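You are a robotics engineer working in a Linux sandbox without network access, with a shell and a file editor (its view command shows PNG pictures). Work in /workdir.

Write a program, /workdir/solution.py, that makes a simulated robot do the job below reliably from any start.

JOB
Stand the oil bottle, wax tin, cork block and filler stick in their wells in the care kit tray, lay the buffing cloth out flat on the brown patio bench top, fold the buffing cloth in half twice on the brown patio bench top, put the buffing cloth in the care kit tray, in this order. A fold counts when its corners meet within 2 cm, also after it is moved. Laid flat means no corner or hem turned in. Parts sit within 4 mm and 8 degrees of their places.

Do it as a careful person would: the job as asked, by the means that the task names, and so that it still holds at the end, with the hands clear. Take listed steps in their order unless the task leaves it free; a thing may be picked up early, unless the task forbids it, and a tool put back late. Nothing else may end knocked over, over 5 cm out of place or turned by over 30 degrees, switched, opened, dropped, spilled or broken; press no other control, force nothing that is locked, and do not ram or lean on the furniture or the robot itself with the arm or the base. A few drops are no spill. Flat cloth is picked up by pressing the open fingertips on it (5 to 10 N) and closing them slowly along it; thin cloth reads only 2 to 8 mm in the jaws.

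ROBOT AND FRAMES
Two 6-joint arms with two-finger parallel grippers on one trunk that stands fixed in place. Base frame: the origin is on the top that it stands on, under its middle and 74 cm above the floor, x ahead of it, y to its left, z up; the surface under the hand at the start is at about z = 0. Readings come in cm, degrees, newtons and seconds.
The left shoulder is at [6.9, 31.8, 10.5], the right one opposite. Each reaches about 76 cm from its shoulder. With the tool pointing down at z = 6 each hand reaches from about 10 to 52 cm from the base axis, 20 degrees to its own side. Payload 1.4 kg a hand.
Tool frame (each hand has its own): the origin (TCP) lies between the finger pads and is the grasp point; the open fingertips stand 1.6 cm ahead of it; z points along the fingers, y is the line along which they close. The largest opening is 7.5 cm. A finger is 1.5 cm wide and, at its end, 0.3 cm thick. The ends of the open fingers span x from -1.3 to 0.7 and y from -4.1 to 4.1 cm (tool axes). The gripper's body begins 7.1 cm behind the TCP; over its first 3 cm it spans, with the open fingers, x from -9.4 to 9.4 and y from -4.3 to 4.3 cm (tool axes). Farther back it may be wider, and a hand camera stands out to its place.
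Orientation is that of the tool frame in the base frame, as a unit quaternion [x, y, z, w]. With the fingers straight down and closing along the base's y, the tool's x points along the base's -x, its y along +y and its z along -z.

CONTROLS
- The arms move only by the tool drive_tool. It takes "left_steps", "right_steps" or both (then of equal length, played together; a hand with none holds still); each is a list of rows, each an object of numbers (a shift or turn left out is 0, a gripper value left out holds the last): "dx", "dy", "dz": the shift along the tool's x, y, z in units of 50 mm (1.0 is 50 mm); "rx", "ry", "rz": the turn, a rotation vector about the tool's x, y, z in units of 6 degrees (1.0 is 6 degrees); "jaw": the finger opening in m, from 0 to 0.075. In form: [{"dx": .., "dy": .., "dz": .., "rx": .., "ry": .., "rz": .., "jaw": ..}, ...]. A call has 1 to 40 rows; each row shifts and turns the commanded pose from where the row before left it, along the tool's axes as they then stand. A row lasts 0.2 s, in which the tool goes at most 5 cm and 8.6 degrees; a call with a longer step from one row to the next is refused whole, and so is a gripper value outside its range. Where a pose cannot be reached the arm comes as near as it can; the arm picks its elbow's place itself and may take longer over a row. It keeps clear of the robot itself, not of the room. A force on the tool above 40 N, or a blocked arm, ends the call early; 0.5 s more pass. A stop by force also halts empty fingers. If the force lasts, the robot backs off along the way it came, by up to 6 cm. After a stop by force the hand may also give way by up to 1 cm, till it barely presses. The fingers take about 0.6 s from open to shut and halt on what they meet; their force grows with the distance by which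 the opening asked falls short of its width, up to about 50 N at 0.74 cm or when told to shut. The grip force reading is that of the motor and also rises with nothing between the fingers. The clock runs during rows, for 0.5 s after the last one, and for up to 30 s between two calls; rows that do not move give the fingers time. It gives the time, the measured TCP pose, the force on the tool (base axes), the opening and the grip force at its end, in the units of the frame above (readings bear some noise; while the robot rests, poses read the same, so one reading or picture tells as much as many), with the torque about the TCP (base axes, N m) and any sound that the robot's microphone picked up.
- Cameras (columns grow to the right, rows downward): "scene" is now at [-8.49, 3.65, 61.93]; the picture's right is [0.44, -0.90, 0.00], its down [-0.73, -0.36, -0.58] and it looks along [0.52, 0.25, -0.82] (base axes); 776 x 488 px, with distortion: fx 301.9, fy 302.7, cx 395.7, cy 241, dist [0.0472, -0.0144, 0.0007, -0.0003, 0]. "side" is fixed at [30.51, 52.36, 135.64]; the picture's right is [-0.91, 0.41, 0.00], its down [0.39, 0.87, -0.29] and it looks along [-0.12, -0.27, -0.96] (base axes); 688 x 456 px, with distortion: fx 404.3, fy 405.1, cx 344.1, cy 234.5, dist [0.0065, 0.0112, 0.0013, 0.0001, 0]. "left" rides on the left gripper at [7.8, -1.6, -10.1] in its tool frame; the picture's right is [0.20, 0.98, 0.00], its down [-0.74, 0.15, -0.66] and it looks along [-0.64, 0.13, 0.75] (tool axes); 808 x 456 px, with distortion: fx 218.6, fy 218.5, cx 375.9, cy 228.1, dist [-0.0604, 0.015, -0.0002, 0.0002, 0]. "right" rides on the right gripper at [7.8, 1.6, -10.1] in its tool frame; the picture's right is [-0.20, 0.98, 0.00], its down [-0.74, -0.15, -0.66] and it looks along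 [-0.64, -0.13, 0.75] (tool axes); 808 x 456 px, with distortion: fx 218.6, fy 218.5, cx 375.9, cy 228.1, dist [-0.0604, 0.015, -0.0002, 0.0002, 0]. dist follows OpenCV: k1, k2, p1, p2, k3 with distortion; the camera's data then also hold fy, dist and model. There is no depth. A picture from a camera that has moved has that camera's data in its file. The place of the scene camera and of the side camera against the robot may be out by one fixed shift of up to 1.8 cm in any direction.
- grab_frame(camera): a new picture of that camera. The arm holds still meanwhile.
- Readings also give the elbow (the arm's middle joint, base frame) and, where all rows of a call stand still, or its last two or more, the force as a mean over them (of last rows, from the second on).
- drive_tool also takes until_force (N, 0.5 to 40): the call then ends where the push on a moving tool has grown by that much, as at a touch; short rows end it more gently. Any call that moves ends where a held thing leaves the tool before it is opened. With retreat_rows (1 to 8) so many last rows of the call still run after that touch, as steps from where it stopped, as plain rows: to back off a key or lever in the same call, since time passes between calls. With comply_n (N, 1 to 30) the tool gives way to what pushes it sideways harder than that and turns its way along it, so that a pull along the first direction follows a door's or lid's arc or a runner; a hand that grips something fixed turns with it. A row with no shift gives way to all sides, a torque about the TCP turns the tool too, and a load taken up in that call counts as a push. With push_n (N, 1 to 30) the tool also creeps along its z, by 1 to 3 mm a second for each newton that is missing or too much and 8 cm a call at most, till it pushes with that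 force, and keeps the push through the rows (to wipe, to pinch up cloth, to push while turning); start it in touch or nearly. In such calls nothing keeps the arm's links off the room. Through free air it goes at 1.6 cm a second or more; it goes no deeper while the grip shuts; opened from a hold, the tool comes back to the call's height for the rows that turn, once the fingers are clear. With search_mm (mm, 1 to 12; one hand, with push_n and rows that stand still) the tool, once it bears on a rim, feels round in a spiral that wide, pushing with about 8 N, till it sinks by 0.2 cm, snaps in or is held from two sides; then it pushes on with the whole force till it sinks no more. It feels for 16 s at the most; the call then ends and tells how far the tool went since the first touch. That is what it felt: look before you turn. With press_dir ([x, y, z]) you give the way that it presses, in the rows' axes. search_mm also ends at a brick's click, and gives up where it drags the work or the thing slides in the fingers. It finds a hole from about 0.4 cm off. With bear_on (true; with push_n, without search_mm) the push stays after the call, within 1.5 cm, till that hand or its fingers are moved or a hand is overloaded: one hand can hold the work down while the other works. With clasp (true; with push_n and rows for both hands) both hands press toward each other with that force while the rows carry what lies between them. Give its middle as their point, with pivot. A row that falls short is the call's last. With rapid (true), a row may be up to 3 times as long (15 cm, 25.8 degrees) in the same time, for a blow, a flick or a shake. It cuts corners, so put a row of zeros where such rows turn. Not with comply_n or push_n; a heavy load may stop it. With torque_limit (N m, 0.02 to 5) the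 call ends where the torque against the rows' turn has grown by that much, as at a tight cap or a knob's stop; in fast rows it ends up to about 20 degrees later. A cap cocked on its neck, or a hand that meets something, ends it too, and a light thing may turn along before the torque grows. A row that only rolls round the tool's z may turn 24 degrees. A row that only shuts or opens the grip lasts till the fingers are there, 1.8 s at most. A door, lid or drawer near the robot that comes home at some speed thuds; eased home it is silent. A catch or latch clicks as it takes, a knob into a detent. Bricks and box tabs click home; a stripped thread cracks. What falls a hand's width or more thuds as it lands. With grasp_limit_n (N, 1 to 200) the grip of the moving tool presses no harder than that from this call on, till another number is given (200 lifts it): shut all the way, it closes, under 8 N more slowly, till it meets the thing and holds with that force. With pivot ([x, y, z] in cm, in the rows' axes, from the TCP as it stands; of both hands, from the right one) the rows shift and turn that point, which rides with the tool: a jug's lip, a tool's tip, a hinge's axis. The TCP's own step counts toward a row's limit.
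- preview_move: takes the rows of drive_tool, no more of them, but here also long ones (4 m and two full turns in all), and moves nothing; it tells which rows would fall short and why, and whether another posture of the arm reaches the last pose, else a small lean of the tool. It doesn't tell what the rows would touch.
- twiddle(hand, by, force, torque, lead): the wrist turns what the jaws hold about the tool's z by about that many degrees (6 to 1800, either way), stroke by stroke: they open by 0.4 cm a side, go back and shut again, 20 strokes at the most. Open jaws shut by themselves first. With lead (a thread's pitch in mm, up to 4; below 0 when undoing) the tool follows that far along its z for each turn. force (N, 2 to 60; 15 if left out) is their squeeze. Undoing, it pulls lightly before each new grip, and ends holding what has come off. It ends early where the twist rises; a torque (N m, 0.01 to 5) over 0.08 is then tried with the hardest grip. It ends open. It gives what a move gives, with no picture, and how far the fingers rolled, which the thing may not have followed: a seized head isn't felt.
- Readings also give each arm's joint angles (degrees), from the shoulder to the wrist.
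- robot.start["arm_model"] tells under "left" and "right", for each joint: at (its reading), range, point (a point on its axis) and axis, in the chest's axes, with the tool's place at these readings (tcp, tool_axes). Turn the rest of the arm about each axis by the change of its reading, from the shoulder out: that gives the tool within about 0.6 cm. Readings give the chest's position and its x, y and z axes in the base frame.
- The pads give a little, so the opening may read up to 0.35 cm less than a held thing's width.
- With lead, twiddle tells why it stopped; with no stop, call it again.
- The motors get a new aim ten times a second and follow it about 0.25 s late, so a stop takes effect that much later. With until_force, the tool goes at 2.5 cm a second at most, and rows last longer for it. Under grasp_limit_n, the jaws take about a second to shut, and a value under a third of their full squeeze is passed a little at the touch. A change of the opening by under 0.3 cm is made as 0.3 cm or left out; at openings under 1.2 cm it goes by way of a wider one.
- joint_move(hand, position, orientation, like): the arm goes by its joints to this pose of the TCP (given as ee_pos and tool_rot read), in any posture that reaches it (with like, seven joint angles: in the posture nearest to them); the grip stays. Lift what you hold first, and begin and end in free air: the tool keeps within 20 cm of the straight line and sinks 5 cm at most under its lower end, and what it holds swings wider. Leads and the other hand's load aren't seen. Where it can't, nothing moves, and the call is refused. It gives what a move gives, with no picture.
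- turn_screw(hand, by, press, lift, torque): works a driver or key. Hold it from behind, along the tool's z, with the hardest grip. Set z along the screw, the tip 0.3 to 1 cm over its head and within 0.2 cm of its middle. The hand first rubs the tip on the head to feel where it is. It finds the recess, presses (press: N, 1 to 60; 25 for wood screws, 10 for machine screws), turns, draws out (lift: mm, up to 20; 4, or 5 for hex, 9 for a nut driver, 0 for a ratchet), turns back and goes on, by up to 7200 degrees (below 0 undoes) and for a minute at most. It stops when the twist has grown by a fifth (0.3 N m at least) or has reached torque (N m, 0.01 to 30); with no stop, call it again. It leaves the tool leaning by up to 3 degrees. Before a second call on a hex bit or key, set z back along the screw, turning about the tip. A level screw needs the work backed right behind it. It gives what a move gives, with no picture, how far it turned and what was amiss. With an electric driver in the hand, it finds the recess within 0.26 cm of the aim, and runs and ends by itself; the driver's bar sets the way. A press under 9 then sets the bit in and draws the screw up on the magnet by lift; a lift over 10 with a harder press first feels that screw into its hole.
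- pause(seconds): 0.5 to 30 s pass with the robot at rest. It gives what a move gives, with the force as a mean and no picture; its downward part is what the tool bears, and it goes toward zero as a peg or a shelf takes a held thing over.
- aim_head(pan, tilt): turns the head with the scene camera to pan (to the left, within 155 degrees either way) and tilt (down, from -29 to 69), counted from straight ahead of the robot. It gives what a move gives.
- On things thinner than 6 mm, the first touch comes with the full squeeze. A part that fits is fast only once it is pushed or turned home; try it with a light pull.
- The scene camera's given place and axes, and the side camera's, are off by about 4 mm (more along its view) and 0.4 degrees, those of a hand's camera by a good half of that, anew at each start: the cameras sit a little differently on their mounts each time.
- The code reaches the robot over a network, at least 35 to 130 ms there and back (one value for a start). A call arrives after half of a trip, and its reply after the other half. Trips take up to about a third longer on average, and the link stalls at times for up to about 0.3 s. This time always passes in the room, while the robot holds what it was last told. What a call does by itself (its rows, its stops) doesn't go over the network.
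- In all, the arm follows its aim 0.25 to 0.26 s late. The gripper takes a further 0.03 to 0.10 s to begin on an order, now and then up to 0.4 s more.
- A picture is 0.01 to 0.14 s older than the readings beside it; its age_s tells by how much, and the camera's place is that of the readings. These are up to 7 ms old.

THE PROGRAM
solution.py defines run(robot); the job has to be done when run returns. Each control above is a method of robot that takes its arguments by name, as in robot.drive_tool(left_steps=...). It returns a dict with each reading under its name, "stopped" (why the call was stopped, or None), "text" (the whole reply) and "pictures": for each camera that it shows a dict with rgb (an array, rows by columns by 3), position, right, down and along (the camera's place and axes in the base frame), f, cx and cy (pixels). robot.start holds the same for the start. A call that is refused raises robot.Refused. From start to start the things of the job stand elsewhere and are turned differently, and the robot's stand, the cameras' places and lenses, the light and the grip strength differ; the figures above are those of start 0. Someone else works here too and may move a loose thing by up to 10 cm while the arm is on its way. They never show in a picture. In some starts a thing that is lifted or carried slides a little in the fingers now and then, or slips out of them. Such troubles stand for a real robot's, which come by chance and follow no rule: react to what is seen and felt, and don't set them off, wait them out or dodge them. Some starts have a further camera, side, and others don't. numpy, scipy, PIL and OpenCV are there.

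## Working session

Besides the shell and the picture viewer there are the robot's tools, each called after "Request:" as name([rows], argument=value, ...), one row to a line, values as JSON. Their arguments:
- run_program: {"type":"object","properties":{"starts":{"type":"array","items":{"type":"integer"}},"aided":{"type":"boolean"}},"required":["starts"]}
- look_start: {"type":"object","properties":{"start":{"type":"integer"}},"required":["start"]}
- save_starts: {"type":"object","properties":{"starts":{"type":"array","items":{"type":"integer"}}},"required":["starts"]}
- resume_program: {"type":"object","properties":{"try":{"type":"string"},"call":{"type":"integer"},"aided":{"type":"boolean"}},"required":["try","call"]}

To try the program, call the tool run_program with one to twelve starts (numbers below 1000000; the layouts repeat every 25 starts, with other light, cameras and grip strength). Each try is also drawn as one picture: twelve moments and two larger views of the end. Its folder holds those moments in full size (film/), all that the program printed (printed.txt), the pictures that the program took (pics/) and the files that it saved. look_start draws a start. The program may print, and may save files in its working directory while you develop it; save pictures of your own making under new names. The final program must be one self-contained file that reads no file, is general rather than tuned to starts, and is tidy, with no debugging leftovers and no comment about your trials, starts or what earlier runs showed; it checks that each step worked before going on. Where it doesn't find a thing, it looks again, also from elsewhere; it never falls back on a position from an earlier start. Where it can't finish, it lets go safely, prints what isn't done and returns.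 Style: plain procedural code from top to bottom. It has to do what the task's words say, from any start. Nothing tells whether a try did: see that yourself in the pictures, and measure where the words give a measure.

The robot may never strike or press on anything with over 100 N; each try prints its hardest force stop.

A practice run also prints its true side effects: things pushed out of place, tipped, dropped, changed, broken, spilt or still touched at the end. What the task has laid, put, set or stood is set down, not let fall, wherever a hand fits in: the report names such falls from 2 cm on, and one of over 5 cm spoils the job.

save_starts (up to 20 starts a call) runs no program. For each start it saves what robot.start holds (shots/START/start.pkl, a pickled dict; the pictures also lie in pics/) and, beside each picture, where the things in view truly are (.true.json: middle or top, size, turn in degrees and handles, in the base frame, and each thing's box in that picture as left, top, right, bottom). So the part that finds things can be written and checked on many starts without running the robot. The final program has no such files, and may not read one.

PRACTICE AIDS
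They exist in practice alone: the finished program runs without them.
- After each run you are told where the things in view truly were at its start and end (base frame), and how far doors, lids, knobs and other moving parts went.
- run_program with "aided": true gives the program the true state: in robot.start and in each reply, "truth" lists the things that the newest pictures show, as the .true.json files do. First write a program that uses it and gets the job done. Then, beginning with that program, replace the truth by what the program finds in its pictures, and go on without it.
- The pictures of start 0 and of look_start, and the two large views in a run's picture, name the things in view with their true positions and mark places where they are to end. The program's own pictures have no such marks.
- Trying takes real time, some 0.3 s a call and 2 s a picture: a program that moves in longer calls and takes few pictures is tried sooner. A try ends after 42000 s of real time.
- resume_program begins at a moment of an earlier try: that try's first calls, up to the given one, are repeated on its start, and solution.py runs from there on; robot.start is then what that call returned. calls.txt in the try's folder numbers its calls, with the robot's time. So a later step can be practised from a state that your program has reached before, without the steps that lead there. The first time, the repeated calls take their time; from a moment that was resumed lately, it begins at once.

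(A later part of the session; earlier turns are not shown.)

```bash
cd /workdir; cat dev/src/20_hand.py; cat solution.py; cat dev/dbg.py
```

```text
# --------------------------------------------------------------------------- the hand's shape


def box_corners(xs, ys, zs):
    return np.array([(x, y, z) for x in xs for y in ys for z in zs], float)


def finger_corners(side, opening):
    """The corners of a finger in the tool's frame: four at its tip, then four at its root."""
    inner = side * opening / 2
    return np.r_[box_corners((-1.2, 0.6), (inner, inner + side * 0.35), (1.6,)),
                 box_corners((-6.2, 1.8), (inner, inner + side * 2.1), (-6.6,))]


def hide_hand(view, mount, opening):
    """Mark the pixels that show the camera's own gripper."""
    body = box_corners((-9.4, 1.2), (-6.0, 6.0), (-7.1, -9.0))
    mask = np.zeros(view.hidden.shape, np.uint8)
    for corners in (finger_corners(1, opening), finger_corners(-1, opening), body):
        cv2.fillConvexPoly(mask, cv2.convexHull(project(view, corners, mount).astype(np.int32)), 1)
    view.hidden = cv2.dilate(mask, np.ones((17, 17))) > 0
    view.hidden[int(project(view, body, mount)[:, 1].min()) + 40:] = True


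def hand_points(job, hand, opening):
    """Points all over the fingers, what they hold, the gripper's body and its camera, in the tool's frame."""
    points = [job.load[hand], box_corners(np.linspace(-9.4, 1.2, 7), np.linspace(-4.8, 4.8, 7), (-7.1, -10.0, -13.0)),
              box_corners((-8.0, -4.4, -0.8), (-3.5, 0.0, 3.5), (-16.0, -19.0)),
              job.mount[hand][0] + box_corners(*[(-1.7, 0.0, 1.7)] * 3)]
    for side in (-1, 1):
        tip, root = finger_corners(side, opening).reshape(2, 4, 3)
        for share in np.linspace(0, 1, 8):
            level = tip + (root - tip) * share
            points += [level, (level[:2] + level[2:]) / 2]
    return np.concatenate(points)


def distance_to(thing, points):
    """How far points are from a thing: a cylinder or a box, with its pose at the middle of its foot."""
    local = (points - thing.pose[0]) @ thing.pose[1]
    if len(thing.size) == 1:
        beyond = np.stack([np.linalg.norm(local[..., :2], axis=-1) - thing.size[0],
                           np.abs(local[..., 2] - thing.height / 2) - thing.height / 2], -1)
    else:
        beyond = np.abs(local) - (*thing.size, thing.height)
    return np.linalg.norm(np.maximum(beyond, 0), axis=-1) + np.minimum(beyond.max(-1), 0)


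def obstacles(job):
    """The camera's pole, the arms' feet, the tray's walls and the parts as far as they are known, these with a berth."""
    things = [SimpleNamespace(pose=(np.zeros(3), np.eye(3)), size=(5.0,), height=70.0)]
    things += [SimpleNamespace(pose=(at_height(base, 0), np.eye(3)), size=(5.0,), height=17.0) for base in ARM_BASE.values()]
    things += [SimpleNamespace(pose=compose(job.tray, (at_height(centre, 0), np.eye(3))), size=half, height=TRAY_HEIGHT)
               for centre, half in TRAY_WALLS if job.tray]
    return things + [SimpleNamespace(pose=job.places[part.name], size=np.add(part.size, 0.4), height=part.height + 0.5)
                     for part in PARTS if part.name in job.places]


def clearance(job, hand, poses, opening):
    """The least distance between the hand and the things around, for each of these poses."""
    points = hand_points(job, hand, opening)
    may_touch = (points[:, 2] > -3) & (np.arange(len(points)) >= len(job.load[hand]))
    points = np.array([place_points(pose, points) for pose in poses])
    return np.min([points[:, ~may_touch, 2].min(1)] + [distance_to(thing, points).min(1) for thing in obstacles(job)], axis=0)


def arm_gap(job, q):
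    """The room between the two arms at these joint angles."""
    clouds = []
    for hand in HANDS:
        elbow, wrist, pose = chain(hand, q[hand])
        spine = np.r_[np.linspace(elbow, wrist, 7), np.linspace(wrist, place_points(pose, (-4.4, 0, -11)), 5)]
        ends = place_points(pose, [job.mount[hand][0], (0, 0, 0), (-2, 0, -4)])
        clouds.append((np.r_[spine, ends], np.r_[[5.0] * 9, [6.5] * 3, 3.0, 3.0, 4.5]))
    (a, radii_a), (b, radii_b) = clouds
    return (np.linalg.norm(a[:, None] - b, axis=-1) - radii_a[:, None] - radii_b).min()
import sys; sys.path.insert(0,'/workdir/dev')
from dbg import *
@guarded
def run(robot,box):
    job=begin(robot); box.append(job); job.trace=log
    job.hook=lambda name:cloth(job,'h '+name)
    rise_clear(job); calibrate(job)
    for k,part in enumerate(PARTS):
        stand_in_well(job,part); log('DONE',part.name,job.reading['time'],robot.calls)
    keep(job,'parts'); trail=np.zeros(2)
    for k in range(9):
        try:
            shape,t=state(job,f's{k}')
            if t>.9 and shape.quad.gaps.max()<1.3: break
            if k==8: return
            trail=flatten_step(job,shape,trail)
        except Trouble as e:
            log('TROUBLE',e); put_cloth_down(job); trail=np.zeros(2)
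    keep(job,'flat'); fold_once(job,shape); shape,t=state(job,'f1')
    keep(job,'half'); fold_again(job,shape); shape,t=state(job,'f2')
    keep(job,'quarter'); stow(job,shape); park(job); look_towards(job,(30,10)); tag(job,'f3'); C=truth_log(job,'f3'); log('  spread',spread(C))
"""dev helpers: truth, logging"""
import os,pickle,time,core
from core import *
np.set_printoptions(precision=2,suppress=True,linewidth=200)
def start_no(): return int(os.getcwd().split('start')[-1])
LOGF=None
def log(*a):
    global LOGF
    if LOGF is None: LOGF=open('log.txt','w')
    print(*a,file=LOGF,flush=True)
class Spy:
    """wraps robot: remembers truth, keeps pictures"""
    def __init__(s,robot): s.r=robot; s.start=robot.start; s.Refused=robot.Refused; s.truth={t['name']:t for t in robot.start.get('truth') or []}; s.n=0; s.pics=[]; s.calls=0; s.t0=time.time(); s.cmd={h:read_pose(robot.start,h) for h in HANDS}; s.moves=[]
    def __getattr__(s,name):
        f=getattr(s.r,name)
        def g(**kw):
            r=f(**kw); s.calls+=1
            if name=='drive_tool':
                for h in HANDS:
                    if h+'_steps' not in kw: continue
                    Q=[]
                    for w in kw[h+'_steps']:
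                        s.cmd[h]=compose(s.cmd[h],(5*np.array([w.get(k,0) for k in('dx','dy','dz')]),rot(6*np.array([w.get(k,0) for k in('rx','ry','rz')])))); Q.append(inverse(h,s.cmd[h]))
                    if r['stopped']: s.cmd[h]=read_pose(r,h)
                    s.moves.append((h,Q,inverse(h,read_pose(r,h)),r['stopped'],s.calls))
            if name=='grab_frame':
                s.n+=1; s.truth.update({t['name']:t for t in r.get('truth') or []}); s.seen=[t['name'] for t in r.get('truth') or []]
            elif r.get('stopped'): log('STOPPED',name,r['stopped'])
            return r
        return g
_look=core.look
def look(job,camera,tag=''):
    v=_look(job,camera); v.cam=camera; v.tag=tag; v.truth=dict(job.robot.truth); v.reading={k:x for k,x in job.reading.items() if k not in('pictures','text','truth','arm_model')}; v.arms={h:job.q[h].copy() for h in HANDS}
    w=SimpleNamespace(**vars(v)); os.makedirs('v',exist_ok=True); w.file=f'v/{len(job.robot.pics):03d}.png'; cv2.imwrite(w.file,v.rgb,[cv2.IMWRITE_PNG_COMPRESSION,1]); w.rgb=None; w.hidden=np.packbits(v.hidden); w.call=job.robot.calls
    job.robot.pics.append(w); return v
core.look=look
def dump(job):
    job.trace=job.hook=None
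    pickle.dump((SimpleNamespace(**{k:v for k,v in vars(job).items() if k!='robot'}),job.robot.pics),open('views.pkl','wb'))
def load(run,keep=None):
    job,V=pickle.load(open(f'/workdir/runs/{run}/views.pkl','rb')); V=[v for v in V if not keep or keep(v)]; job.trace=print
    for v in V:
        v.rgb=cv2.imread(f'/workdir/runs/{run}/{v.file}') if hasattr(v,'file') else cv2.imdecode(v.png,1); v.hidden=np.unpackbits(v.hidden)[:v.rgb[:,:,0].size].reshape(v.rgb.shape[:2])>0
    return job,V
def keep(job,name): pickle.dump(SimpleNamespace(**{k:v for k,v in vars(job).items() if k not in('robot','reading','trace','hook')}),open(f'job_{name}.pkl','wb')); log('KEEP',name,'calls',job.robot.calls,'t',job.reading['time'])
def restore(robot,run,name):
    job=pickle.load(open(f'/workdir/runs/{run}/job_{name}.pkl','rb')); job.robot=robot; job.trace=log; note(job,robot.start); job.load=getattr(job,'load',dict.fromkeys(HANDS,np.zeros((0,3)))); return job
def miss(job,hand,pose):
    p,R=tool(job,hand); return p-pose[0],rotvec(R@pose[1].T)
def cloth(job,tag,cam='scene'):
    look(job,cam,tag); return truth_log(job,tag)
def truth_log(job,tag):
    t=job.robot.truth['buffing cloth']; C=np.array(t['own_corners'])
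    log('CLOTH',tag,'' if 'buffing cloth' in job.robot.seen else 'STALE',C.tolist(),t['lies_open'],'t',job.reading['time'],'calls',job.robot.calls)
    return C
def tag(job,name): job.robot.pics[-1].tag=name
def spread(C): return round(max(norm(a[:2]-b[:2]) for a in C for b in C),1)
def wrap_fn(name,after=None,before=None):
    f=getattr(core,name)
    def g(*a,**k):
        if before: before(*a,**k)
        r=f(*a,**k)
        if after: after(r,*a,**k)
        return r
    setattr(core,name,g); globals()[name]=g
def _take(job,shape,spots,**k):
    [v for v in job.robot.pics if v.cam=='scene'][-1].spots=spots
wrap_fn('take',before=_take)
def _pinched(r,job,spots,*a,**k):
    for h,p in spots.items(): log('  pinch',h,tip_of(p)[:2].round(1),'yaw',round(heading(p[1][:,1])-90),'tilt',round(math.degrees(math.acos(-p[1][2,2]))),'off',(tip_of(tool(job,h))-tip_of(p)).round(1),'w',width(job,h))
wrap_fn('pinch',_pinched)
def _pressed(r,job,spots,force,*a,**k):
    log('  press',force,*[(tip_of(tool(job,h))-tip_of(p)).round(1) for h,p in spots.items()])
wrap_fn('press',_pressed)
def true_parts(job,seated=True):
    for part in PARTS:
        job.places[part.name]=compose(job.tray,(at_height(part.seat,.6),np.eye(3)))

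def parts_from_truth(job):
    for part in PARTS:
        for n,t in job.robot.truth.items():
            if n.endswith(part.name): job.places[part.name]=(at_height(t['centre'],t['foot_top_z'][0]),rot_z(t['yaw']+90))
def state(job,name):
    shape=see_cloth(job); t=job.robot.truth['buffing cloth']['lies_open']; tag(job,f'{name} {t} {shape.cover:.2f}'); C=truth_log(job,name)
    if shape.cover>.7 or name[0]!='s':
        q=four_sides(shape); log('  quad',q.corners.round(1).tolist(),'sides',q.sides.round(1),'gaps',q.gaps.round(1)); shape.quad=q
    if name[0]!='s':
        D=np.linalg.norm(C[:,None]-C,axis=-1); log('  pairs',np.sort(D[np.triu_indices(4,1)]).round(1))
    return shape,t
def guarded(f):
    def run(robot):
        import traceback
        box=[]
        try: f(Spy(robot),box)
        except Exception as e: log('FAILED',traceback.format_exc()[-900:])
        finally:
            if box: dump(box[0])
    return run
def end_job(robot,run):
    job=pickle.load(open(f'/workdir/runs/{run}/views.pkl','rb'))[0]; job.robot=robot; job.trace=log; note(job,robot.start); return job
def corners(job): return np.array(job.robot.truth['buffing cloth']['own_corners'])
def closeup(job,hand,point,tag,yaw=None,z=7):
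    yaw=bearing(hand,point) if yaw is None else yaw
    p=at_height(np.array(point[:2])-3*direction(yaw),z)
    travel(job,{hand:nearest_pose(job,hand,p,attitude(yaw,10),job.q[hand])},{hand:7.5}); note(job,job.robot.pause(seconds=.5)); look(job,hand,tag); return truth_log(job,tag)
def dist(job,tag,cam='scene'):
    C=cloth(job,tag,cam); log('  d01 d12 d23 d30 d02 d13',[float(round(norm(C[i]-C[j]),1)) for i,j in ((0,1),(1,2),(2,3),(3,0),(0,2),(1,3))]); return C
def take_at(job,pts,yaws=None):
    spots={h:pinch_pose(job,h,np.array(p[:2]),(yaws or {}).get(h,0)) for h,p in pts.items()}
    travel(job,{h:above(p,4) for h,p in spots.items()},dict.fromkeys(spots,4)); pinch(job,spots); return spots
def rapid(job,hands,offsets):
    rows={}
    for h in hands:
        base=job.command[h]; poses=[base]+[(base[0]+np.array(o[:3],float),rot(np.array(o[3:6] if len(o)>3 else (0,0,0),float))@base[1]) for o in offsets]
        rows[h]=[row_between(a,b) for a,b in zip(poses,poses[1:])]; job.command[h]=poses[-1]
    drive(job,rows,rapid=True)
def jshake(job,hands,dqs):
    rows={}
    for h in hands:
        q=inverse(h,job.command[h]); poses=[job.command[h]]+[forward(h,q+np.array(d,float)) for d in dqs]
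        rows[h]=[row_between(a,b) for a,b in zip(poses,poses[1:])]; job.command[h]=poses[-1]
    t=job.reading['time']; drive(job,rows,rapid=True); log('  shake took',round(job.reading['time']-t,1),len(dqs),[l for l in job.reading['text'].split('\n') if 'reach' in l or 'stop' in l])
```

```bash
cd /workdir; cat dev/src/50_looking.py dev/src/62_parts.py dev/src/64_stand.py
```

```text
# --------------------------------------------------------------------------- looking and calibrating


def look(job, camera):
    """A new picture, with its camera's pose corrected by the calibration."""
    view = make_view(job.robot.grab_frame(camera=camera)["pictures"][camera])
    if camera in HANDS:
        q = inverse(camera, compose(view.given, invert(job.mount[camera])))
        view.q = job.q[camera] = job.q[camera] if q is None else q
        view.pose = camera_pose(job, camera, view.q)
        hide_hand(view, job.mount[camera], width(job, camera))
    else:
        view.pose = view.given[0] + job.scene_error[:3], view.given[1] @ rot(job.scene_error[3:])
    return view


def look_towards(job, point):
    """A picture of the scene camera with the head turned to a point."""
    offset = at_height(point, 0) - job.head
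    aim = np.array([heading(offset), min(65.0, math.degrees(math.atan2(-offset[2], norm(offset[:2]))))])
    if norm(aim - job.reading["head pan, tilt"]) > 4:
        note(job, job.robot.aim_head(pan=float(aim[0]), tilt=float(aim[1])))
    return look(job, "scene")


def calibrate_scene(job, view):
    """Correct the scene camera's pose by a view of it that has been fitted to the tray."""
    job.scene_error = np.r_[view.pose[0] - view.given[0], rotvec(view.given[1].T @ view.pose[1])]


def calibrate_arm(job, hand, match=None):
    """Fit the arm's errors to all its camera's sightings of the tray, this match being the newest."""
    if match:
        keep = slice(None, None, 1 + len(match.points) // 70)
        lens = SimpleNamespace(focal=match.view.focal, centre=match.view.centre, dist=match.view.dist)
        job.sightings[hand].append((lens, match.view.q, place_points(job.tray, match.points[keep]),
                                    match.pixels[keep], match.across[keep]))
    home = np.array([0.0, 26.0, -16.0, -10.0, 0.0, 0.0])

    def misfit(errors):
        drift = true_pose(job, hand, home, errors)[0] - forward(hand, home)[0]
        return np.concatenate([errors / ERROR_SPREAD, drift / job.drift_spread] + [
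            ((project(lens, points, camera_pose(job, hand, q, errors)) - pixels) * across).sum(1) / 1.2
            for lens, q, points, pixels, across in job.sightings[hand]])

    job.errors[hand] = least_squares(misfit, job.errors[hand], loss="soft_l1", f_scale=2, max_nfev=12).x
    return true_pose(job, hand, home)[0] - forward(hand, home)[0]


def sight_tray(job, hand):
    """Take a picture with a hand's camera and, if it shows the tray well, learn from it."""
    view = look(job, hand)
    expected = view.pose
    if not job.sightings[hand]:
        aim_at_rack(view, job.tray, 45, range(-9, 10, 3))
    match = fit_to_tray(view, job.tray)
    if match and len(match.points) > 150:
        calibrate_arm(job, hand, match)
    else:
        view.pose, match = expected, None
    return view, match


def calibrate(job):
    """Find the tray, and learn from views of it how far the arms' and cameras' readings are out."""
    for point in ((38, 8), (35, -25), (30, 40), (38, 8)):
        view = look_towards(job, point)
        job.tray = spot_tray(view)
        if job.tray:
            break
    else:
        raise Trouble("the tray isn't in sight")
    for hand in HANDS:
        for offset, pitch, side, roll in CALIBRATION_VIEWS[hand]:
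            point = job.tray[0] + offset
            pose = point, rot_z(bearing(hand, point)) @ rot_y(-pitch) @ rot_x(side) @ rot_z(roll) @ DOWN
            if reachable(job, hand, pose):
                travel(job, {hand: pose})
                note(job, job.robot.pause(seconds=0.5))
                sight_tray(job, hand)
        park(job, [hand])
        if len(job.sightings[hand]) < 3:
            raise Trouble(f"the {hand} hand's camera doesn't find the tray")
        if hand == "left":
            shift = at_height(calibrate_arm(job, hand), 0)
            job.tray, job.drift_spread = (job.tray[0] - shift, job.tray[1]), 0.25
            job.sightings[hand] = [(lens, q, points - shift, *rest) for lens, q, points, *rest in job.sightings[hand]]
            job.errors[hand][6:9] -= shift
            view.pose = view.pose[0] - shift, view.pose[1]
            fit_to_tray(view, job.tray, (0.4, 0.5), (4, 3, 2))
            calibrate_scene(job, view)


def begin(robot):
    """The job's state, as the start gives it."""
    start = robot.start
    job = SimpleNamespace(
        robot=robot, q={}, command={hand: read_pose(start, hand) for hand in HANDS}, tray=None, places={},
        head=np.array(start["pictures"]["scene"]["position"], float), scene_error=np.zeros(6), drift_spread=3.0,
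        errors={hand: np.zeros(15) for hand in HANDS}, sightings={hand: [] for hand in HANDS},
        load=dict.fromkeys(HANDS, np.zeros((0, 3))),
        mount={hand: compose(invert(read_pose(start, hand)), given_pose(start["pictures"][hand])) for hand in HANDS})
    note(job, start)
    return job


def rise_clear(job):
    """Take both hands straight up, then to their rests."""
    routes = {}
    for hand in HANDS:
        position, axes = tool(job, hand)
        routes[hand] = [within_reach(job, hand, (position + rise * UP, axes)) for rise in (2, 5, 8, 12)]
    glide(job, routes)
    follow(job, joint_paths(job, {hand: [rest_pose(job, hand)] for hand in HANDS}))
# --------------------------------------------------------------------------- planning how to move a part


def seat_pose(job, part):
    return compose(job.tray, (at_height(part.seat, TRAY_FLOOR), np.eye(3)))


def is_seated(job, part):
    place = job.places[part.name]
    return norm(place[0] - seat_pose(job, part)[0]) < 0.6 and place[1][2, 2] > math.cos(math.radians(7))


def above(pose, height):
    return pose[0] + height * UP, pose[1]


def backed_off(pose, distance):
    return pose[0] - distance * pose[1][:, 2], pose[1]


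def grip_pose(part, place, spin, pitch):
    """The tool's pose with the middle of the pads on a part's axis; spin and pitch are in the part's own frame."""
    axes = attitude(spin, pitch)
    pad, lowest = axes @ (-0.3, 0, max(0.7, 2.05 - part.size[-1])), (finger_corners(1, 0) @ axes.T)[:, 2].min()
    return compose(place, (np.array([-pad[0], -pad[1], part.grip - lowest]), axes))


def way_out(part, pitch):
    """How far the open hand has to back off from a grip to be clear of the part."""
    cosine, sine = np.abs(direction(pitch))
    return (part.height - part.grip) * cosine + part.size[0] * sine + 2.0


def best_grip(job, hand, part, place, side, pitch, slack):
    """The cost and spin of the roomiest grip on a part at a place, of those that the arm can take and lift.

    side tells across which of a block's sides the jaws close, slack how much wider than the part they open.
    """
    askew = (0, 12, -12) if slack > RELEASE_SLACK else (0,)
    spins = [(spin, 0) for spin in range(0, 360, 12)] if len(part.size) == 1 else [
        (90 * side + turn + off, abs(off) / 2) for turn in (0, 180) for off in askew]
    opening, options = min(7.5, 2 * part.size[-1 - side] + slack), []
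    for spin, cost in spins:
        pose = grip_pose(part, place, spin, pitch)
        poses = [pose, (pose[0] + at_height(direction(bearing(hand, pose[0])), 5), pose[1]),
                 *(backed_off(pose, share * way_out(part, pitch)) for share in (0.5, 1))]
        lowest = min(place_points(pose, finger_corners(way, opening))[:, 2].min() for way in (1, -1))
        if lowest > ground_level(job, pose[0]) % TRAY_HEIGHT - 0.25 and all(joints_for(job, hand, pose, 5) is not None for pose in poses):
            room = clearance(job, hand, poses, opening).min()
            if room > 0.05:
                tilt, roll = math.degrees(math.acos(min(1.0, -pose[1][2, 2]))), joints_for(job, hand, pose)[5]
                options.append((cost + 4 / min(room + 0.6, 3) + (roll / 70) ** 2 + (tilt / 23) ** 2, spin))
    return min(options, default=(math.inf, None))


def plan_move(job, part, place, goals):
    """The easiest way for one hand to take a part from its place to one of these poses, or None."""
    plans = []
    pitches = range(-20, 45, 4) if place[1][2, 2] > 0.7 else [way * pitch for way in (1, -1) for pitch in range(42, 133, 6)]
    for hand, side, pitch in itertools.product(HANDS, range(len(part.size)), pitches):
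        cost, spin = best_grip(job, hand, part, place, side, pitch, min(GRIP_SLACK, 2 * part.size[-1]))
        for goal in goals if spin is not None else ():
            goal_cost, goal_spin = best_grip(job, hand, part, goal, side, pitch, RELEASE_SLACK)
            if goal_spin is not None:
                tried = sum(old.hand == hand and abs(old.pitch - pitch) < 5 for old in job.failed_plans)
                plans.append(SimpleNamespace(
                    cost=cost + goal_cost + side + 1.5 * tried, hand=hand, span=2 * part.size[-1 - side], place=place, spin=spin, pitch=pitch,
                    goal=goal, goal_axes=grip_pose(part, goal, goal_spin, pitch)[1], way_out=way_out(part, pitch)))
    return min(plans, key=lambda plan: plan.cost, default=None)


def free_spots(job):
    """Points of the bench with much room round them, near enough for both arms."""
    spots = grid_points((24, 38), (-21, 0), 3).reshape(-1, 3)
    room = np.min([distance_to(thing, spots) for thing in obstacles(job)], axis=0)
    return spots[np.argsort(np.linalg.norm(spots - ARM_BASE["left"], axis=1) - 4 * np.minimum(room, 9))[:2]]


def plan_part(job, part):
    """The next move for a part: into its well if that is easy, else to a handier place on the bench."""
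    place = job.places.pop(part.name)
    plan = plan_move(job, part, place, [seat_pose(job, part)]) if place[1][2, 2] > 0.7 else None
    if not plan or plan.cost > 11.5:
        spots = free_spots(job)
        plan = (plan_move(job, part, place, [(spot, rot_z(bearing("left", spot))) for spot in spots]) or plan
                or plan_move(job, part, place, [lying_pose(part, spots[0], yaw) for yaw in (30, 210)]))
    job.places[part.name] = place
    if not plan:
        raise Trouble("it is out of reach")
    return plan
# --------------------------------------------------------------------------- standing the parts in their wells


def come_to(job, hand, pose, step=1.5):
    """Go straight to a pose nearby, let the arm settle and learn how far it falls short."""
    glide(job, {hand: [pose]}, step)
    note(job, job.robot.pause(seconds=0.5))
    learn_drift(job, hand, must_reach(job, hand, pose), 0.5)


def lift(job, hand, height):
    carry(job, {hand: [tip_of(tool(job, hand)) + height * UP]}, step=1.5)


def refit(job, view, part, place, shift, tilt, turn):
    """A part's pose and its agreement with a picture, searched about a place on the ground."""
    middle = place_points(place, UP * part.height / 2)
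    return fit_part(job, view, part, place, (middle, np.eye(3)), (shift, shift, min(shift, 0.4), tilt, tilt, turn))


def pick(job, part, plan):
    """Look at the part from just above it, grip it and lift it; gives its pose in the tool's frame."""
    hand, opening = plan.hand, min(7.5, plan.span + min(GRIP_SLACK, 2 * part.size[-1]))
    hover = backed_off(grip_pose(part, plan.place, plan.spin, plan.pitch), plan.way_out)
    travel(job, {hand: backed_off(hover, 1)}, {hand: opening})
    come_to(job, hand, hover)
    view = look(job, hand)
    place, agreement = max((refit(job, view, part, plan.place, shift, 0.5, 3) for shift in (0.4, 0.8)), key=lambda fit: fit[1])
    job.trace("hover", round(agreement, 2), place[0] - plan.place[0])
    if agreement < 0.45:
        raise Trouble(f"the {part.name} isn't where it was")
    pose = grip_pose(part, place, plan.spin, plan.pitch)
    come_to(job, hand, backed_off(pose, 2.0))
    come_to(job, hand, pose)
    set_jaws(job, {hand: [plan.span + 0.6, plan.span + 0.6, 0]}, grasp_limit_n=GRIP_FORCE)
    if abs(width(job, hand) - plan.span) > 0.7:
        raise Trouble(f"the fingers missed the {part.name}")
    grip = compose(invert(tool(job, hand)), (place[0], place[1] @ rot_z(wrap(plan.spin, 90) * (len(part.size) == 2))))
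    grip[0][1] = 0
    del job.places[part.name]
    job.load[hand] = place_points(grip, part_hull(part))
    lift(job, hand, 4.5)
    return see_held(job, hand, part, grip)


def see_held(job, hand, part, grip):
    """The pose of a held part in the tool's frame: near to what it was, unless it has clearly slid or swung."""
    view, frame = look(job, hand), tool(job, hand)
    pads = backed_off(frame, -0.5)[0], rot_z(heading(frame[1][:, 1]) - 90)
    fits = [(*fit_part(job, view, part, compose(frame, grip), pads, spread), doubt) for spread, doubt in (
        ((0.15, 0.1, 0.12, 0.6, 0.8, 1), 0), ((0.15, 0.1, 0.9, 0.6, 1.5, 1), 0.06), ((0.2, 0.1, 0.2, 0.6, 12, 1), 0.15))]
    pose, agreement, _ = max(fits, key=lambda fit: fit[1] - fit[2])
    job.trace("held", np.array([fit[1] for fit in fits]), place_points(invert(frame), pose[0]) - grip[0], rotvec(frame[1].T @ pose[1] @ grip[1].T))
    if agreement < 0.3 or width(job, hand) < part.size[-1]:
        raise Trouble(f"the {part.name} doesn't show between the fingers")
    grip = compose(invert(frame), pose)
    job.load[hand] = place_points(grip, part_hull(part))
    return grip


def see_seat(job, hand, part, grip):
    """Where a held part's seat is by the hand's camera, in that arm's own reckoning."""
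    view = look(job, hand)
    hide_part(view, part, compose(tool(job, hand), grip))
    for other in PARTS:
        if other.name in job.places:
            hide_part(view, other, job.places[other.name])
    believed = view.pose
    if not fit_to_tray(view, job.tray, (0.5, 0.7)):
        raise Trouble("the tray isn't where it was")
    return compose(believed, compose(invert(view.pose), seat_pose(job, part)))


def release(job, plan):
    """Open the fingers a little and back off from the part that they held."""
    hand, pose = plan.hand, tool(job, plan.hand)
    set_jaws(job, {hand: [plan.span + RELEASE_SLACK] * 3})
    job.load[hand] = np.zeros((0, 3))
    glide(job, {hand: [backed_off(pose, plan.way_out)]}, 1.0)


def tool_over(part, goal, grip, axes):
    """The tool's pose that puts a part, held with this grip, at a goal, with the tool as near to these axes as can be."""
    turn = heading(goal[1].T @ axes[:, 1]) - heading(grip[1][1])
    turn = turn if len(part.size) == 1 else 180 * round(turn / 180)
    return compose((goal[0], goal[1] @ rot_z(turn)), invert(grip))


def set_down(job, part, plan, grip):
    """Put a held part down on the bench."""
    hand = plan.hand
    travel(job, {hand: above(tool_over(part, plan.goal, grip, plan.goal_axes), 5)})
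    pose = tool_over(part, plan.goal, see_held(job, hand, part, grip), plan.goal_axes)
    come_to(job, hand, above(pose, 1.5))
    glide(job, {hand: [above(pose, -0.6)]}, 0.8)
    release(job, plan)
    job.places[part.name] = plan.goal


def lower(job, hand, pose):
    """Take a part down to its seat, circling a little if it bears on the rim; tells whether it got there."""
    def height():
        job.trace("down", tool(job, hand)[0] - pose[0])
        return (tool(job, hand)[0] - pose[0])[2]

    glide(job, {hand: [above(pose, 0.4)]}, 0.6)
    for radius in (0.2, 0.4):
        if height() > 1.1:
            ring = [at_height(radius * direction(angle), 0.3) for angle in range(0, 360, 45)] + [0.3 * UP]
            follow(job, {hand: [must_reach(job, hand, (pose[0] + offset, pose[1])) for offset in ring]})
    if height() < 1.35:
        glide(job, {hand: [above(pose, -0.4)]}, 0.6)
    return height() < 0.9


def insert(job, part, plan, grip):
    """Bring a held part over its well, line the two up by the hand's camera and lower it in."""
    hand, lip = plan.hand, RACK_TOP - TRAY_FLOOR
    for short, high in ((12, 6), (16, 8), (8, 8), (14, 8)):
        # The grip is checked short of the well, whose rim could be taken for the part's foot.
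        position, axes = above(tool_over(part, plan.goal, grip, plan.goal_axes), high)
        travel(job, {hand: within_reach(job, hand, (position - at_height(short * direction(bearing(hand, position)), 0), axes))})
        grip = see_held(job, hand, part, grip)
        travel(job, {hand: above(tool_over(part, plan.goal, grip, plan.goal_axes), 5)})
        for height in (lip + 1.6, lip + 0.7, lip + 0.5, None):
            seat = see_seat(job, hand, part, grip)
            pose = tool_over(part, seat, grip, plan.goal_axes)
            off = place_points(invert(seat), compose(tool(job, hand), grip)[0])
            job.trace("off", off, rotvec(seat[1].T @ tool(job, hand)[1] @ grip[1]))
            if height is None or (norm(off[:2]) < 0.16 and off[2] < lip + 1.0):
                break
            come_to(job, hand, above(pose, height))
        if lower(job, hand, pose):
            release(job, plan)
            job.places[part.name] = seat_pose(job, part)
            return
        lift(job, hand, 6)
    raise Trouble(f"the {part.name} doesn't go into its well")


def follow_tray(job, view):
    """Keep track of the tray, should it have been moved."""
    for part in PARTS:
        if part.name in job.places:
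            hide_part(view, part, job.places[part.name])
    seen_from = view.pose
    match = fit_to_tray(view, job.tray, (0.5, 0.5), (6, 4, 3, 2))
    view.pose = seen_from
    tray = tray_in_view(match, job.tray) if match else spot_tray(view)
    view.hidden[:] = False
    if not tray:
        raise Trouble("the tray isn't in sight")
    job.trace("tray", tray[0] - job.tray[0])
    for part in PARTS:
        if part.name in job.places and is_seated(job, part):
            job.places[part.name] = compose(tray, compose(invert(job.tray), job.places[part.name]))
    job.tray = tray


def find_part(job, view, part):
    """A part's pose in a picture: where it was last known, else in its well, else anywhere; or None."""
    for guess in filter(None, (job.places.get(part.name), seat_pose(job, part))):
        place, agreement = refit(job, view, part, guess, 0.15, 0.5, 2)
        score = likeness(job, view, bench_colours(job, view), part, place[0][None], place[1], 1)[0]
        job.trace("known", part.name, round(agreement, 2), round(score, 2))
        if agreement > 0.5 and score > 0.25:
            return place
    return spot_part(job, view, part) or (spot_part(job, view, part, lying=True) if len(part.size) == 1 else None)


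def survey(job, needed):
    """Look where the tray and the parts are now; if the needed one doesn't show, look from elsewhere."""
    park(job)
    view = look_towards(job, (42, 10))
    follow_tray(job, view)
    places = {part.name: find_part(job, view, part) for part in PARTS}
    for target in ((35, -25), (35, 35)):
        places[needed.name] = places[needed.name] or find_part(job, look_towards(job, target), needed)
    job.places = {name: place for name, place in places.items() if place}
    if needed.name not in job.places:
        raise Trouble(f"the {needed.name} isn't in sight")


def let_go_safely(job, plan):
    """After a mishap, put down what the hand still holds on a free spot, and get the hand clear."""
    hand = plan.hand
    if len(job.load[hand]) and width(job, hand) > 1:
        lift(job, hand, 7)
        spot = free_spots(job)[0]
        axes = rot_z(bearing(hand, spot) - bearing(hand, tool(job, hand)[0])) @ tool(job, hand)[1]
        load = job.load[hand] @ axes.T
        pose = spot - at_height(load.mean(0), load[:, 2].min()), axes
        travel(job, {hand: within_reach(job, hand, above(pose, 5))})
        carry(job, {hand: [tip_of(above(pose, -0.6))]}, {hand: axes}, 0.8)
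    job.load[hand] = np.zeros((0, 3))
    set_jaws(job, {hand: [max(width(job, hand), min(7.5, plan.span + RELEASE_SLACK))] * 3})
    carry(job, {hand: [tip_of(backed_off(tool(job, hand), plan.way_out))]}, step=1.5)


def stand_in_well(job, part):
    """Move a part till it is seen to stand in its well."""
    plan, problem, job.failed_plans = None, "it keeps coming out", []
    for _ in range(12):
        try:
            if plan:
                job.failed_plans.append(plan)
                let_go_safely(job, plan)
            plan = None
            survey(job, part)
            if is_seated(job, part):
                return
            plan = plan_part(job, part)
            direct = norm(plan.goal[0] - seat_pose(job, part)[0]) < 1
            job.trace("plan", part.name, direct, plan.hand, round(plan.cost, 1), plan.pitch, plan.spin, plan.span, plan.place[0], plan.place[1][:, 2])
            (insert if direct else set_down)(job, part, plan, pick(job, part, plan))
            plan = None
        except Trouble as trouble:
            job.trace("TROUBLE", trouble)
            problem = trouble
    raise Trouble(f"the {part.name} isn't in its well: {problem}")
```

```bash
cd /workdir; for s in 101 102 108; do echo == $s; grep -v -e '^  press' -e '^aim' runs/042_start$s/log.txt | awk '/KEEP parts/{p=1} p' | cut -c1-200; done
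```

```text
== 101
KEEP parts calls 174 t 270.9
CLOTH s0  [[18.7, 62.2, 0.4], [6.0, 64.0, 0.1], [-6.5, 63.4, 0.1], [1.7, 49.3, 0.1]] 0.21 t 278.5 calls 179
  pinch left [14.2 66.2] yaw 21 tilt 0 off [ 0.3 -0.4  0.2] w 0.45
CLOTH s1  [[16.7, -26.5, 0.1], [29.7, -21.8, 4.5], [44.0, -5.8, 0.1], [32.6, -12.0, 0.1]] 0.32 t 324.6 calls 192
hold 20.9
lay [[45.0, -6.0], [17.0, -26.0]] -55 True
  pinch left [39.6 -7.8] yaw -55 tilt 16 off [-0.3 -0.3  0.2] w 0.14
  pinch right [ 18.8 -23.4] yaw -55 tilt 0 off [-0.6 -0.2 -0.3] w 0.32
apart 43.1 [(0, 0), (0, 0)]
CLOTH s2  [[53.6, -52.5, 0.6], [36.4, -42.0, 0.1], [30.0, -38.6, 0.2], [20.6, -43.7, 2.3]] 0.29 t 377.9 calls 218
hold -inf
  pinch right [ 23.8 -42.2] yaw -26 tilt 0 off [-0.1  0.5  0. ] w 0.53
CLOTH s3  [[35.5, -36.7, 0.1], [29.7, -32.0, 0.1], [18.2, -35.9, 0.1], [23.1, -41.9, 0.8]] 0.2 t 415.1 calls 230
hold -inf
  pinch right [ 21.2 -36.4] yaw 31 tilt 0 off [-0.4  0.1 -0.2] w 0.66
CLOTH s4  [[39.2, -26.5, 0.7], [34.8, -26.0, 1.3], [22.6, -38.9, 0.4], [26.2, -37.1, 1.3]] 0.19 t 452.8 calls 242
hold -inf
  pinch right [ 41.6 -31.4] yaw 24 tilt 0 off [-0.4  0.6 -0.3] w 0.24
CLOTH s5  [[33.1, -38.1, 0.1], [30.6, -31.2, 0.7], [41.6, -17.5, 0.6], [43.7, -26.8, 0.3]] 0.27 t 486.1 calls 254
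hold 16.2
lay [[35.0, -17.0], [21.0, -34.0]] -39 False
STOPPED drive_tool stopped in row 3 (right hand): the held thing left the tool; the commanded pose is now the measured one
  pinch left [ 35.  -19.4] yaw -39 tilt 32 off [-0.2 -0.8  0.4] w 0.32
  pinch right [ 22.7 -34.1] yaw -39 tilt 0 off [ 0.2  0.4 -0. ] w 0.56
apart 19.6 [(0, 0), (0, 0)]
CLOTH s6  [[33.6, -20.1, 1.1], [24.8, -17.9, 0.2], [21.7, 2.2, 0.1], [37.1, -21.6, 0.3]] 0.31 t 532.6 calls 273
hold 21.0
lay [[20.0, 1.0], [36.0, -21.0]] 36 True
  pinch left [21.8 -1.4] yaw 36 tilt 16 off [ 0.1 -0.   0.1] w 0.28
  pinch right [ 33.5 -20. ] yaw 36 tilt 0 off [ 0.1 -0.1 -0.3] w 0.32
apart 28.5 [(0, 0), (0, 0)]
CLOTH s7  [[20.6, -34.0, 0.3], [24.1, -0.6, 1.4], [53.8, 0.2, 0.1], [54.7, -34.7, 0.1]] 0.9 t 576.9 calls 293
  quad [[53.20000076293945, -0.699999988079071], [22.799999237060547, 0.8999999761581421], [20.100000381469727, -33.5], [54.599998474121094, -34.599998474121094]] sides [30.4 34.5 34.5 33.9] gaps [0.1
hold 31.6
lay [[25.0, 0.0], [21.0, -33.0]] -6 False
  pinch left [26.5 -2.7] yaw -6 tilt 0 off [0.6 0.  0.1] w 0.28
  pinch right [ 21.6 -30.8] yaw -6 tilt 0 off [ 0.3 -0.3  0.5] w 0.0
  pinch right [ 22.1 -30.4] yaw -6 tilt 0 off [ 0.2 -0.6  0.5] w 0.0
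  pinch right [ 22.5 -30. ] yaw -6 tilt 0 off [ 0.2 -0.8  0.4] w 0.0
TROUBLE the fingers don't get hold of the cloth
CLOTH s8  [[19.8, -33.0, 0.3], [23.6, 0.0, 1.3], [54.0, 0.1, 0.1], [54.6, -34.7, 0.1]] 0.89 t 621.3 calls 315
  quad [[53.29999923706055, -0.4000000059604645], [23.200000762939453, 1.0], [19.299999237060547, -32.5], [54.599998474121094, -34.79999923706055]] sides [30.1 33.8 35.4 34.4] gaps [0.1 0.9 0.8 2.8]
== 102
KEEP parts calls 174 t 265.7
CLOTH s0  [[15.2, 65.5, 0.2], [3.1, 68.2, 0.1], [-8.2, 65.7, -0.8], [-0.4, 55.2, 0.1]] 0.18 t 272.9 calls 179
  pinch left [-4.8 63.8] yaw -189 tilt 0 off [ 0.  -0.8  0.3] w 0.45
CLOTH s1  [[33.6, 0.0, 0.1], [26.5, -16.9, 0.1], [16.2, -26.7, 0.1], [18.9, -22.1, 0.1]] 0.26 t 318.2 calls 192
hold 20.8
lay [[33.0, 0.0], [21.0, -25.0]] -27 True
  pinch left [31.8 -2.5] yaw -27 tilt 0 off [ 0.1  0.1 -0.2] w 0.29
  pinch right [ 18.8 -22.8] yaw -27 tilt 0 off [-0.4 -0.2 -0. ] w 0.78
apart 34.5 [(0, 0), (0, 0)]
CLOTH s2  [[49.1, -1.3, 0.1], [29.6, -9.2, 0.1], [38.3, -42.9, 0.1], [55.0, -29.3, 0.6]] 0.59 t 364.6 calls 214
hold 29.4
lay [[30.0, -9.0], [39.0, -43.0]] 15 False
  pinch left [ 32.3 -11.8] yaw 15 tilt 16 off [-0.   0.1 -0.1] w 0.22
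  pinch right [ 42.8 -38. ] yaw 15 tilt 0 off [ 0.  -0.2 -0.3] w 0.0
  pinch right [ 42.8 -37.4] yaw 15 tilt 0 off [ 0.1  0.  -0.3] w 0.49
apart 30.1 [(0, 0), (0, 0)]
CLOTH s3  [[50.6, -8.0, 0.3], [19.0, 0.3, 0.1], [13.8, -33.7, 0.1], [31.6, -32.7, 0.1]] 0.73 t 417.5 calls 235
  quad [[50.29999923706055, -7.5], [19.200000762939453, 0.800000011920929], [14.300000190734863, -34.099998474121094], [38.599998474121094, -38.400001525878906]] sides [32.2 35.2 24.7 33. ] gaps [0.6 
hold 27.6
lay [[19.0, 0.0], [50.0, -8.0]] 76 True
  pinch left [21.8 -2.9] yaw 46 tilt 0 off [-0.1  0.5 -0.2] w 0.3
  pinch right [46.8 -8.6] yaw 76 tilt 4 off [-0.3 -0.3 -0.3] w 0.4
apart 27.6 [(-30, -22), (0, 0)]
CLOTH s4  [[55.0, -34.7, 0.2], [55.0, -0.2, 0.1], [26.4, 1.7, 0.1], [23.7, -33.2, 0.1]] 0.88 t 460.0 calls 252
  quad [[54.099998474121094, -0.4000000059604645], [25.600000381469727, 1.7000000476837158], [21.899999618530273, -32.900001525878906], [52.900001525878906, -34.5]] sides [28.6 34.8 31.  34.1] gaps [0
hold 32.0
lay [[25.0, 2.0], [23.0, -33.0]] -4 False
  pinch left [26.4 -1.8] yaw -4 tilt 0 off [ 0.2 -0.4 -0.1] w 0.23
  pinch right [ 23.8 -30. ] yaw -4 tilt 0 off [-0.1  0.1 -0.2] w 0.18
apart 28.2 [(0, 0), (0, 0)]
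CLOTH s5  [[42.8, -35.1, 0.1], [48.4, -1.7, 0.1], [18.8, -0.7, 0.3], [20.7, -34.9, 0.1]] 0.75 t 500.4 calls 268
  quad [[48.70000076293945, -1.2000000476837158], [18.299999237060547, -0.30000001192092896], [20.100000381469727, -33.599998474121094], [46.79999923706055, -32.29999923706055]] sides [30.4 33.4 26.7 
hold 27.5
lay [[48.0, -2.0], [43.0, -34.0]] -10 True
  pinch left [46.4 -4.8] yaw -10 tilt 20 off [ 0.1  0.4 -0.1] w 0.22
  pinch right [ 42.  -30.6] yaw 5 tilt 0 off [-0.2 -0.3 -0.4] w 0.1
STOPPED drive_tool stopped in row 4 (right hand): the held thing left the tool; the commanded pose is now the measured one
TROUBLE stopped in row 4 (right hand): the held thing left the tool; the commanded pose is now the measured one
CLOTH s6  [[42.7, -33.7, 0.2], [48.9, -1.6, 0.3], [18.7, -0.7, 0.6], [20.7, -34.9, 0.1]] 0.76 t 532.2 calls 281
  quad [[49.900001525878906, -1.0], [18.299999237060547, -0.10000000149011612], [20.200000762939453, -35.70000076293945], [45.79999923706055, -27.5]] sides [31.6 35.6 26.9 26.9] gaps [1.4 0.3 0.5 0.1]
hold 32.3
lay [[18.0, -0.0], [20.0, -35.0]] 3 False
  pinch left [19.6 -3.4] yaw 3 tilt 0 off [ 0.8 -1.  -0. ] w 0.36
  pinch right [ 19.8 -32.6] yaw 3 tilt 8 off [-0.1  0.6  0. ] w 0.2
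apart 28.6 [(0, 0), (0, 0)]
CLOTH s7  [[34.0, -41.6, 0.1], [44.1, -8.5, 0.6], [20.4, -2.0, 0.5], [20.9, -36.2, 0.2]] 0.56 t 571.3 calls 297
hold 24.8
lay [[44.0, -9.0], [36.0, -36.0]] -17 True
  pinch left [ 42.8 -11.1] yaw -17 tilt 24 off [ 0.3  0.1 -0. ] w 0.29
  pinch right [ 33.6 -33. ] yaw -17 tilt 0 off [-0.2 -0.3 -0.2] w 0.0
STOPPED drive_tool stopped in row 4 (right hand): the held thing left the tool; the commanded pose is now the measured one
TROUBLE stopped in row 4 (right hand): the held thing left the tool; the commanded pose is now the measured one
TROUBLE the left hand didn't get to its place
KEEP flat calls 309 t 603.8
  pinch left [31.8 -7.7] yaw -96 tilt 4 off [-0.1 -0.  -0.2] w 0.31
  pinch right [ 29.1 -34.5] yaw 84 tilt 0 off [-1.1  0.1 -0.2] w 0.36
CLOTH h hang  [[33.2, -35.2, 14.3], [34.3, -3.2, 5.3], [28.2, 0.5, 0.8], [26.1, -33.7, 0.1]] 0.3 t 626.8 calls 318
CLOTH h laid  [[28.8, -35.1, 0.1], [36.4, -2.0, 1.0], [39.2, 1.8, 0.8], [34.5, -32.7, 0.1]] 0.4 t 629.9 calls 320
CLOTH f1  [[29.5, -35.3, 0.1], [36.4, -2.0, 1.0], [39.2, 1.8, 0.8], [34.5, -32.7, 0.1]] 0.42 t 638.7 calls 324
  quad [[39.900001525878906, 2.299999952316284], [23.0, -0.5], [25.0, -32.29999923706055], [39.099998474121094, -33.20000076293945]] sides [17.  31.8 14.1 35.5] gaps [0.1 0.6 1.1 1. ]
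  pairs [ 4.7  5.6 30.8 34.  34.8 38.4]
KEEP half calls 324 t 638.7
  pinch right [ 25.7 -16.4] yaw 1 tilt 0 off [-0.  -0.4 -0.1] w 0.43
  pinch right [ 31. -16.] yaw 1 tilt 0 off [-0.1 -0.3 -0.2] w 1.03
CLOTH h hang  [[39.2, -25.9, 1.0], [39.0, -24.1, 8.7], [40.6, -10.3, 1.7], [37.2, -22.4, 0.1]] 0.16 t 668.9 calls 336
CLOTH h laid  [[39.3, -23.8, 0.8], [38.1, -23.7, 3.7], [37.7, -9.1, 1.7], [37.5, -22.8, 0.1]] 0.21 t 672.2 calls 338
CLOTH f2  [[39.3, -23.9, 0.9], [38.0, -23.4, 3.6], [37.7, -9.0, 1.7], [37.5, -22.8, 0.1]] 0.21 t 678.0 calls 342
  quad [[43.29999923706055, -12.100000381469727], [33.900001525878906, -7.599999904632568], [27.600000381469727, -25.899999618530273], [36.599998474121094, -35.29999923706055]] sides [10.5 19.3 13.  2
  pairs [ 2.3  3.   3.6 13.9 14.5 15. ]
KEEP quarter calls 342 t 678.0
  pinch right [ 33.3 -29.4] yaw 44 tilt 0 off [-0.8  0.6  0.1] w 0.23
CLOTH h hang  [[33.1, 2.8, 3.7], [35.4, 14.3, 8.1], [31.9, 4.1, 1.0], [26.4, 1.8, 0.1]] 0.16 t 701.0 calls 348
CLOTH h laid  [[29.9, 17.5, 1.0], [35.8, 18.9, 2.9], [25.8, 15.3, 0.7], [21.9, 16.9, 0.7]] 0.17 t 704.1 calls 350
CLOTH f3  [[29.9, 17.6, 1.1], [35.9, 19.3, 2.6], [25.9, 15.3, 0.7], [21.9, 17.0, 0.7]] 0.17 t 715.6 calls 355
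  spread 14.2
== 108
KEEP parts calls 168 t 277.4
CLOTH s0  [[14.3, 62.4, 0.4], [2.4, 64.9, 0.1], [-9.1, 63.7, 0.1], [-3.6, 49.6, 0.1]] 0.21 t 285.0 calls 173
  pinch left [ 9.4 65. ] yaw -7 tilt 0 off [-0. -1.  0.] w 0.41
CLOTH s1  [[10.9, -22.9, 0.1], [32.4, -19.4, 0.2], [43.8, -3.2, 0.5], [28.1, -19.2, 0.1]] 0.27 t 332.7 calls 186
hold 25.6
lay [[47.0, -2.0], [22.0, -26.0]] -46 True
  pinch left [45.4 -5.4] yaw 29 tilt 36 off [-0.   0.1  0.2] w 0.49
  pinch right [ 22.  -24.1] yaw -46 tilt 0 off [ 0.4  0.2 -0.1] w 0.0
STOPPED drive_tool stopped in row 4 (right hand): the held thing left the tool; the commanded pose is now the measured one
TROUBLE stopped in row 4 (right hand): the held thing left the tool; the commanded pose is now the measured one
CLOTH s2  [[10.8, -24.2, 0.1], [32.6, -19.7, 0.1], [44.3, -2.6, 0.1], [28.4, -19.1, 0.1]] 0.28 t 366.0 calls 199
hold 27.0
lay [[49.0, -4.0], [23.0, -26.0]] -50 True
  pinch left [44.4 -6. ] yaw 25 tilt 28 off [-0.1  0.3  0.1] w 0.61
  pinch right [ 22.  -24.3] yaw -50 tilt 0 off [ 0.4  0.1 -0.1] w 0.23
apart 30.0 [(75, 75), (0, 0)]
CLOTH s3  [[41.8, -40.5, 0.1], [43.7, -20.0, 0.3], [46.1, -8.2, 0.3], [37.1, -7.7, 1.3]] 0.39 t 411.2 calls 216
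hold 23.1
lay [[39.0, -7.0], [43.0, -39.0]] 7 False
  pinch left [ 40. -10.] yaw 7 tilt 24 off [-0.3 -0.1 -0.1] w 0.29
  pinch right [ 42.8 -36. ] yaw 7 tilt 0 off [ 0.   0.  -0.2] w 0.26
apart 28.4 [(0, 0), (0, 0)]
CLOTH s4  [[14.7, -39.0, 0.1], [29.3, -39.8, 0.1], [45.8, -10.7, 0.7], [14.5, -4.6, 1.0]] 0.66 t 456.2 calls 233
hold 30.8
lay [[46.0, -11.0], [30.0, -39.0]] -30 True
  pinch left [ 44.2 -13.2] yaw -30 tilt 28 off [ 0.3 -0.1 -0.1] w 0.2
  pinch right [ 29.5 -36.4] yaw -30 tilt 0 off [-0.  -0.4 -0.2] w 0.35
apart 28.4 [(0, 0), (0, 0)]
CLOTH s5  [[16.2, -38.6, 0.1], [50.4, -39.3, 0.1], [51.1, -4.5, 0.2], [17.7, -4.0, 1.0]] 0.94 t 504.9 calls 249
  quad [[51.0, -4.599999904632568], [17.399999618530273, -3.5], [16.799999237060547, -38.599998474121094], [51.0, -38.599998474121094]] sides [33.6 35.1 34.2 34. ] gaps [0.  1.3 0.6 1.4]
hold 31.4
lay [[18.0, -5.0], [17.0, -38.0]] -1 False
  pinch left [20.1 -6.8] yaw -1 tilt 0 off [ 0.4 -0.1  0. ] w 0.23
  pinch right [ 17.6 -35.9] yaw -1 tilt 16 off [ 0.1 -0.1  0.5] w 0.0
  pinch right [ 18.  -35.5] yaw -1 tilt 16 off [ 0.  -0.2  0.5] w 0.0
  pinch right [ 18.5 -35.1] yaw -1 tilt 16 off [-0.1 -0.4  0.5] w 0.0
TROUBLE the fingers don't get hold of the cloth
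TROUBLE the left hand didn't get to its place
TROUBLE the left hand didn't get to its place
TROUBLE the left hand didn't get to its place
KEEP flat calls 272 t 552.6
FAILED Traceback (most recent call last):
  File "/workdir/dev/dbg.py", line 94, in run
    try: f(Spy(robot),box)
         ~^^^^^^^^^^^^^^^^
  File "solution.py", line 19, in run
    keep(job,'flat'); fold_once(job,shape); shape,t=state(job,'f1')
                      ~~~~~~~~~^^^^^^^^^^^
  File "/workdir/dev/core.py", line 1778, in fold_once
    take(job, shape, spots)
    ~~~~^^^^^^^^^^^^^^^^^^^
  File "/workdir/dev/dbg.py", line 62, in g
    r=f(*a,**k)
  File "/workdir/dev/core.py", line 1562, in take
    travel(job, {hand: above(pose, 4) for hand, pose in spots.items()}, dict.fromkeys(spots, PINCH_OPENING))
    ~~~~~~^^^^^^^^^^^^^^^^^^^^^^^^^^^^^^^^^^^^^^^^^^^^^^^^^^^^^^^^^^^^^^^^^^^^^^^^^^^^^^^^^^^^^^^^^^^^^^^^^^
  File "/workdir/dev/core.py", line 716, in travel
    raise Trouble(f"the {hand} hand didn't get to its place")
core.Trouble: the left hand didn't get to its place
```

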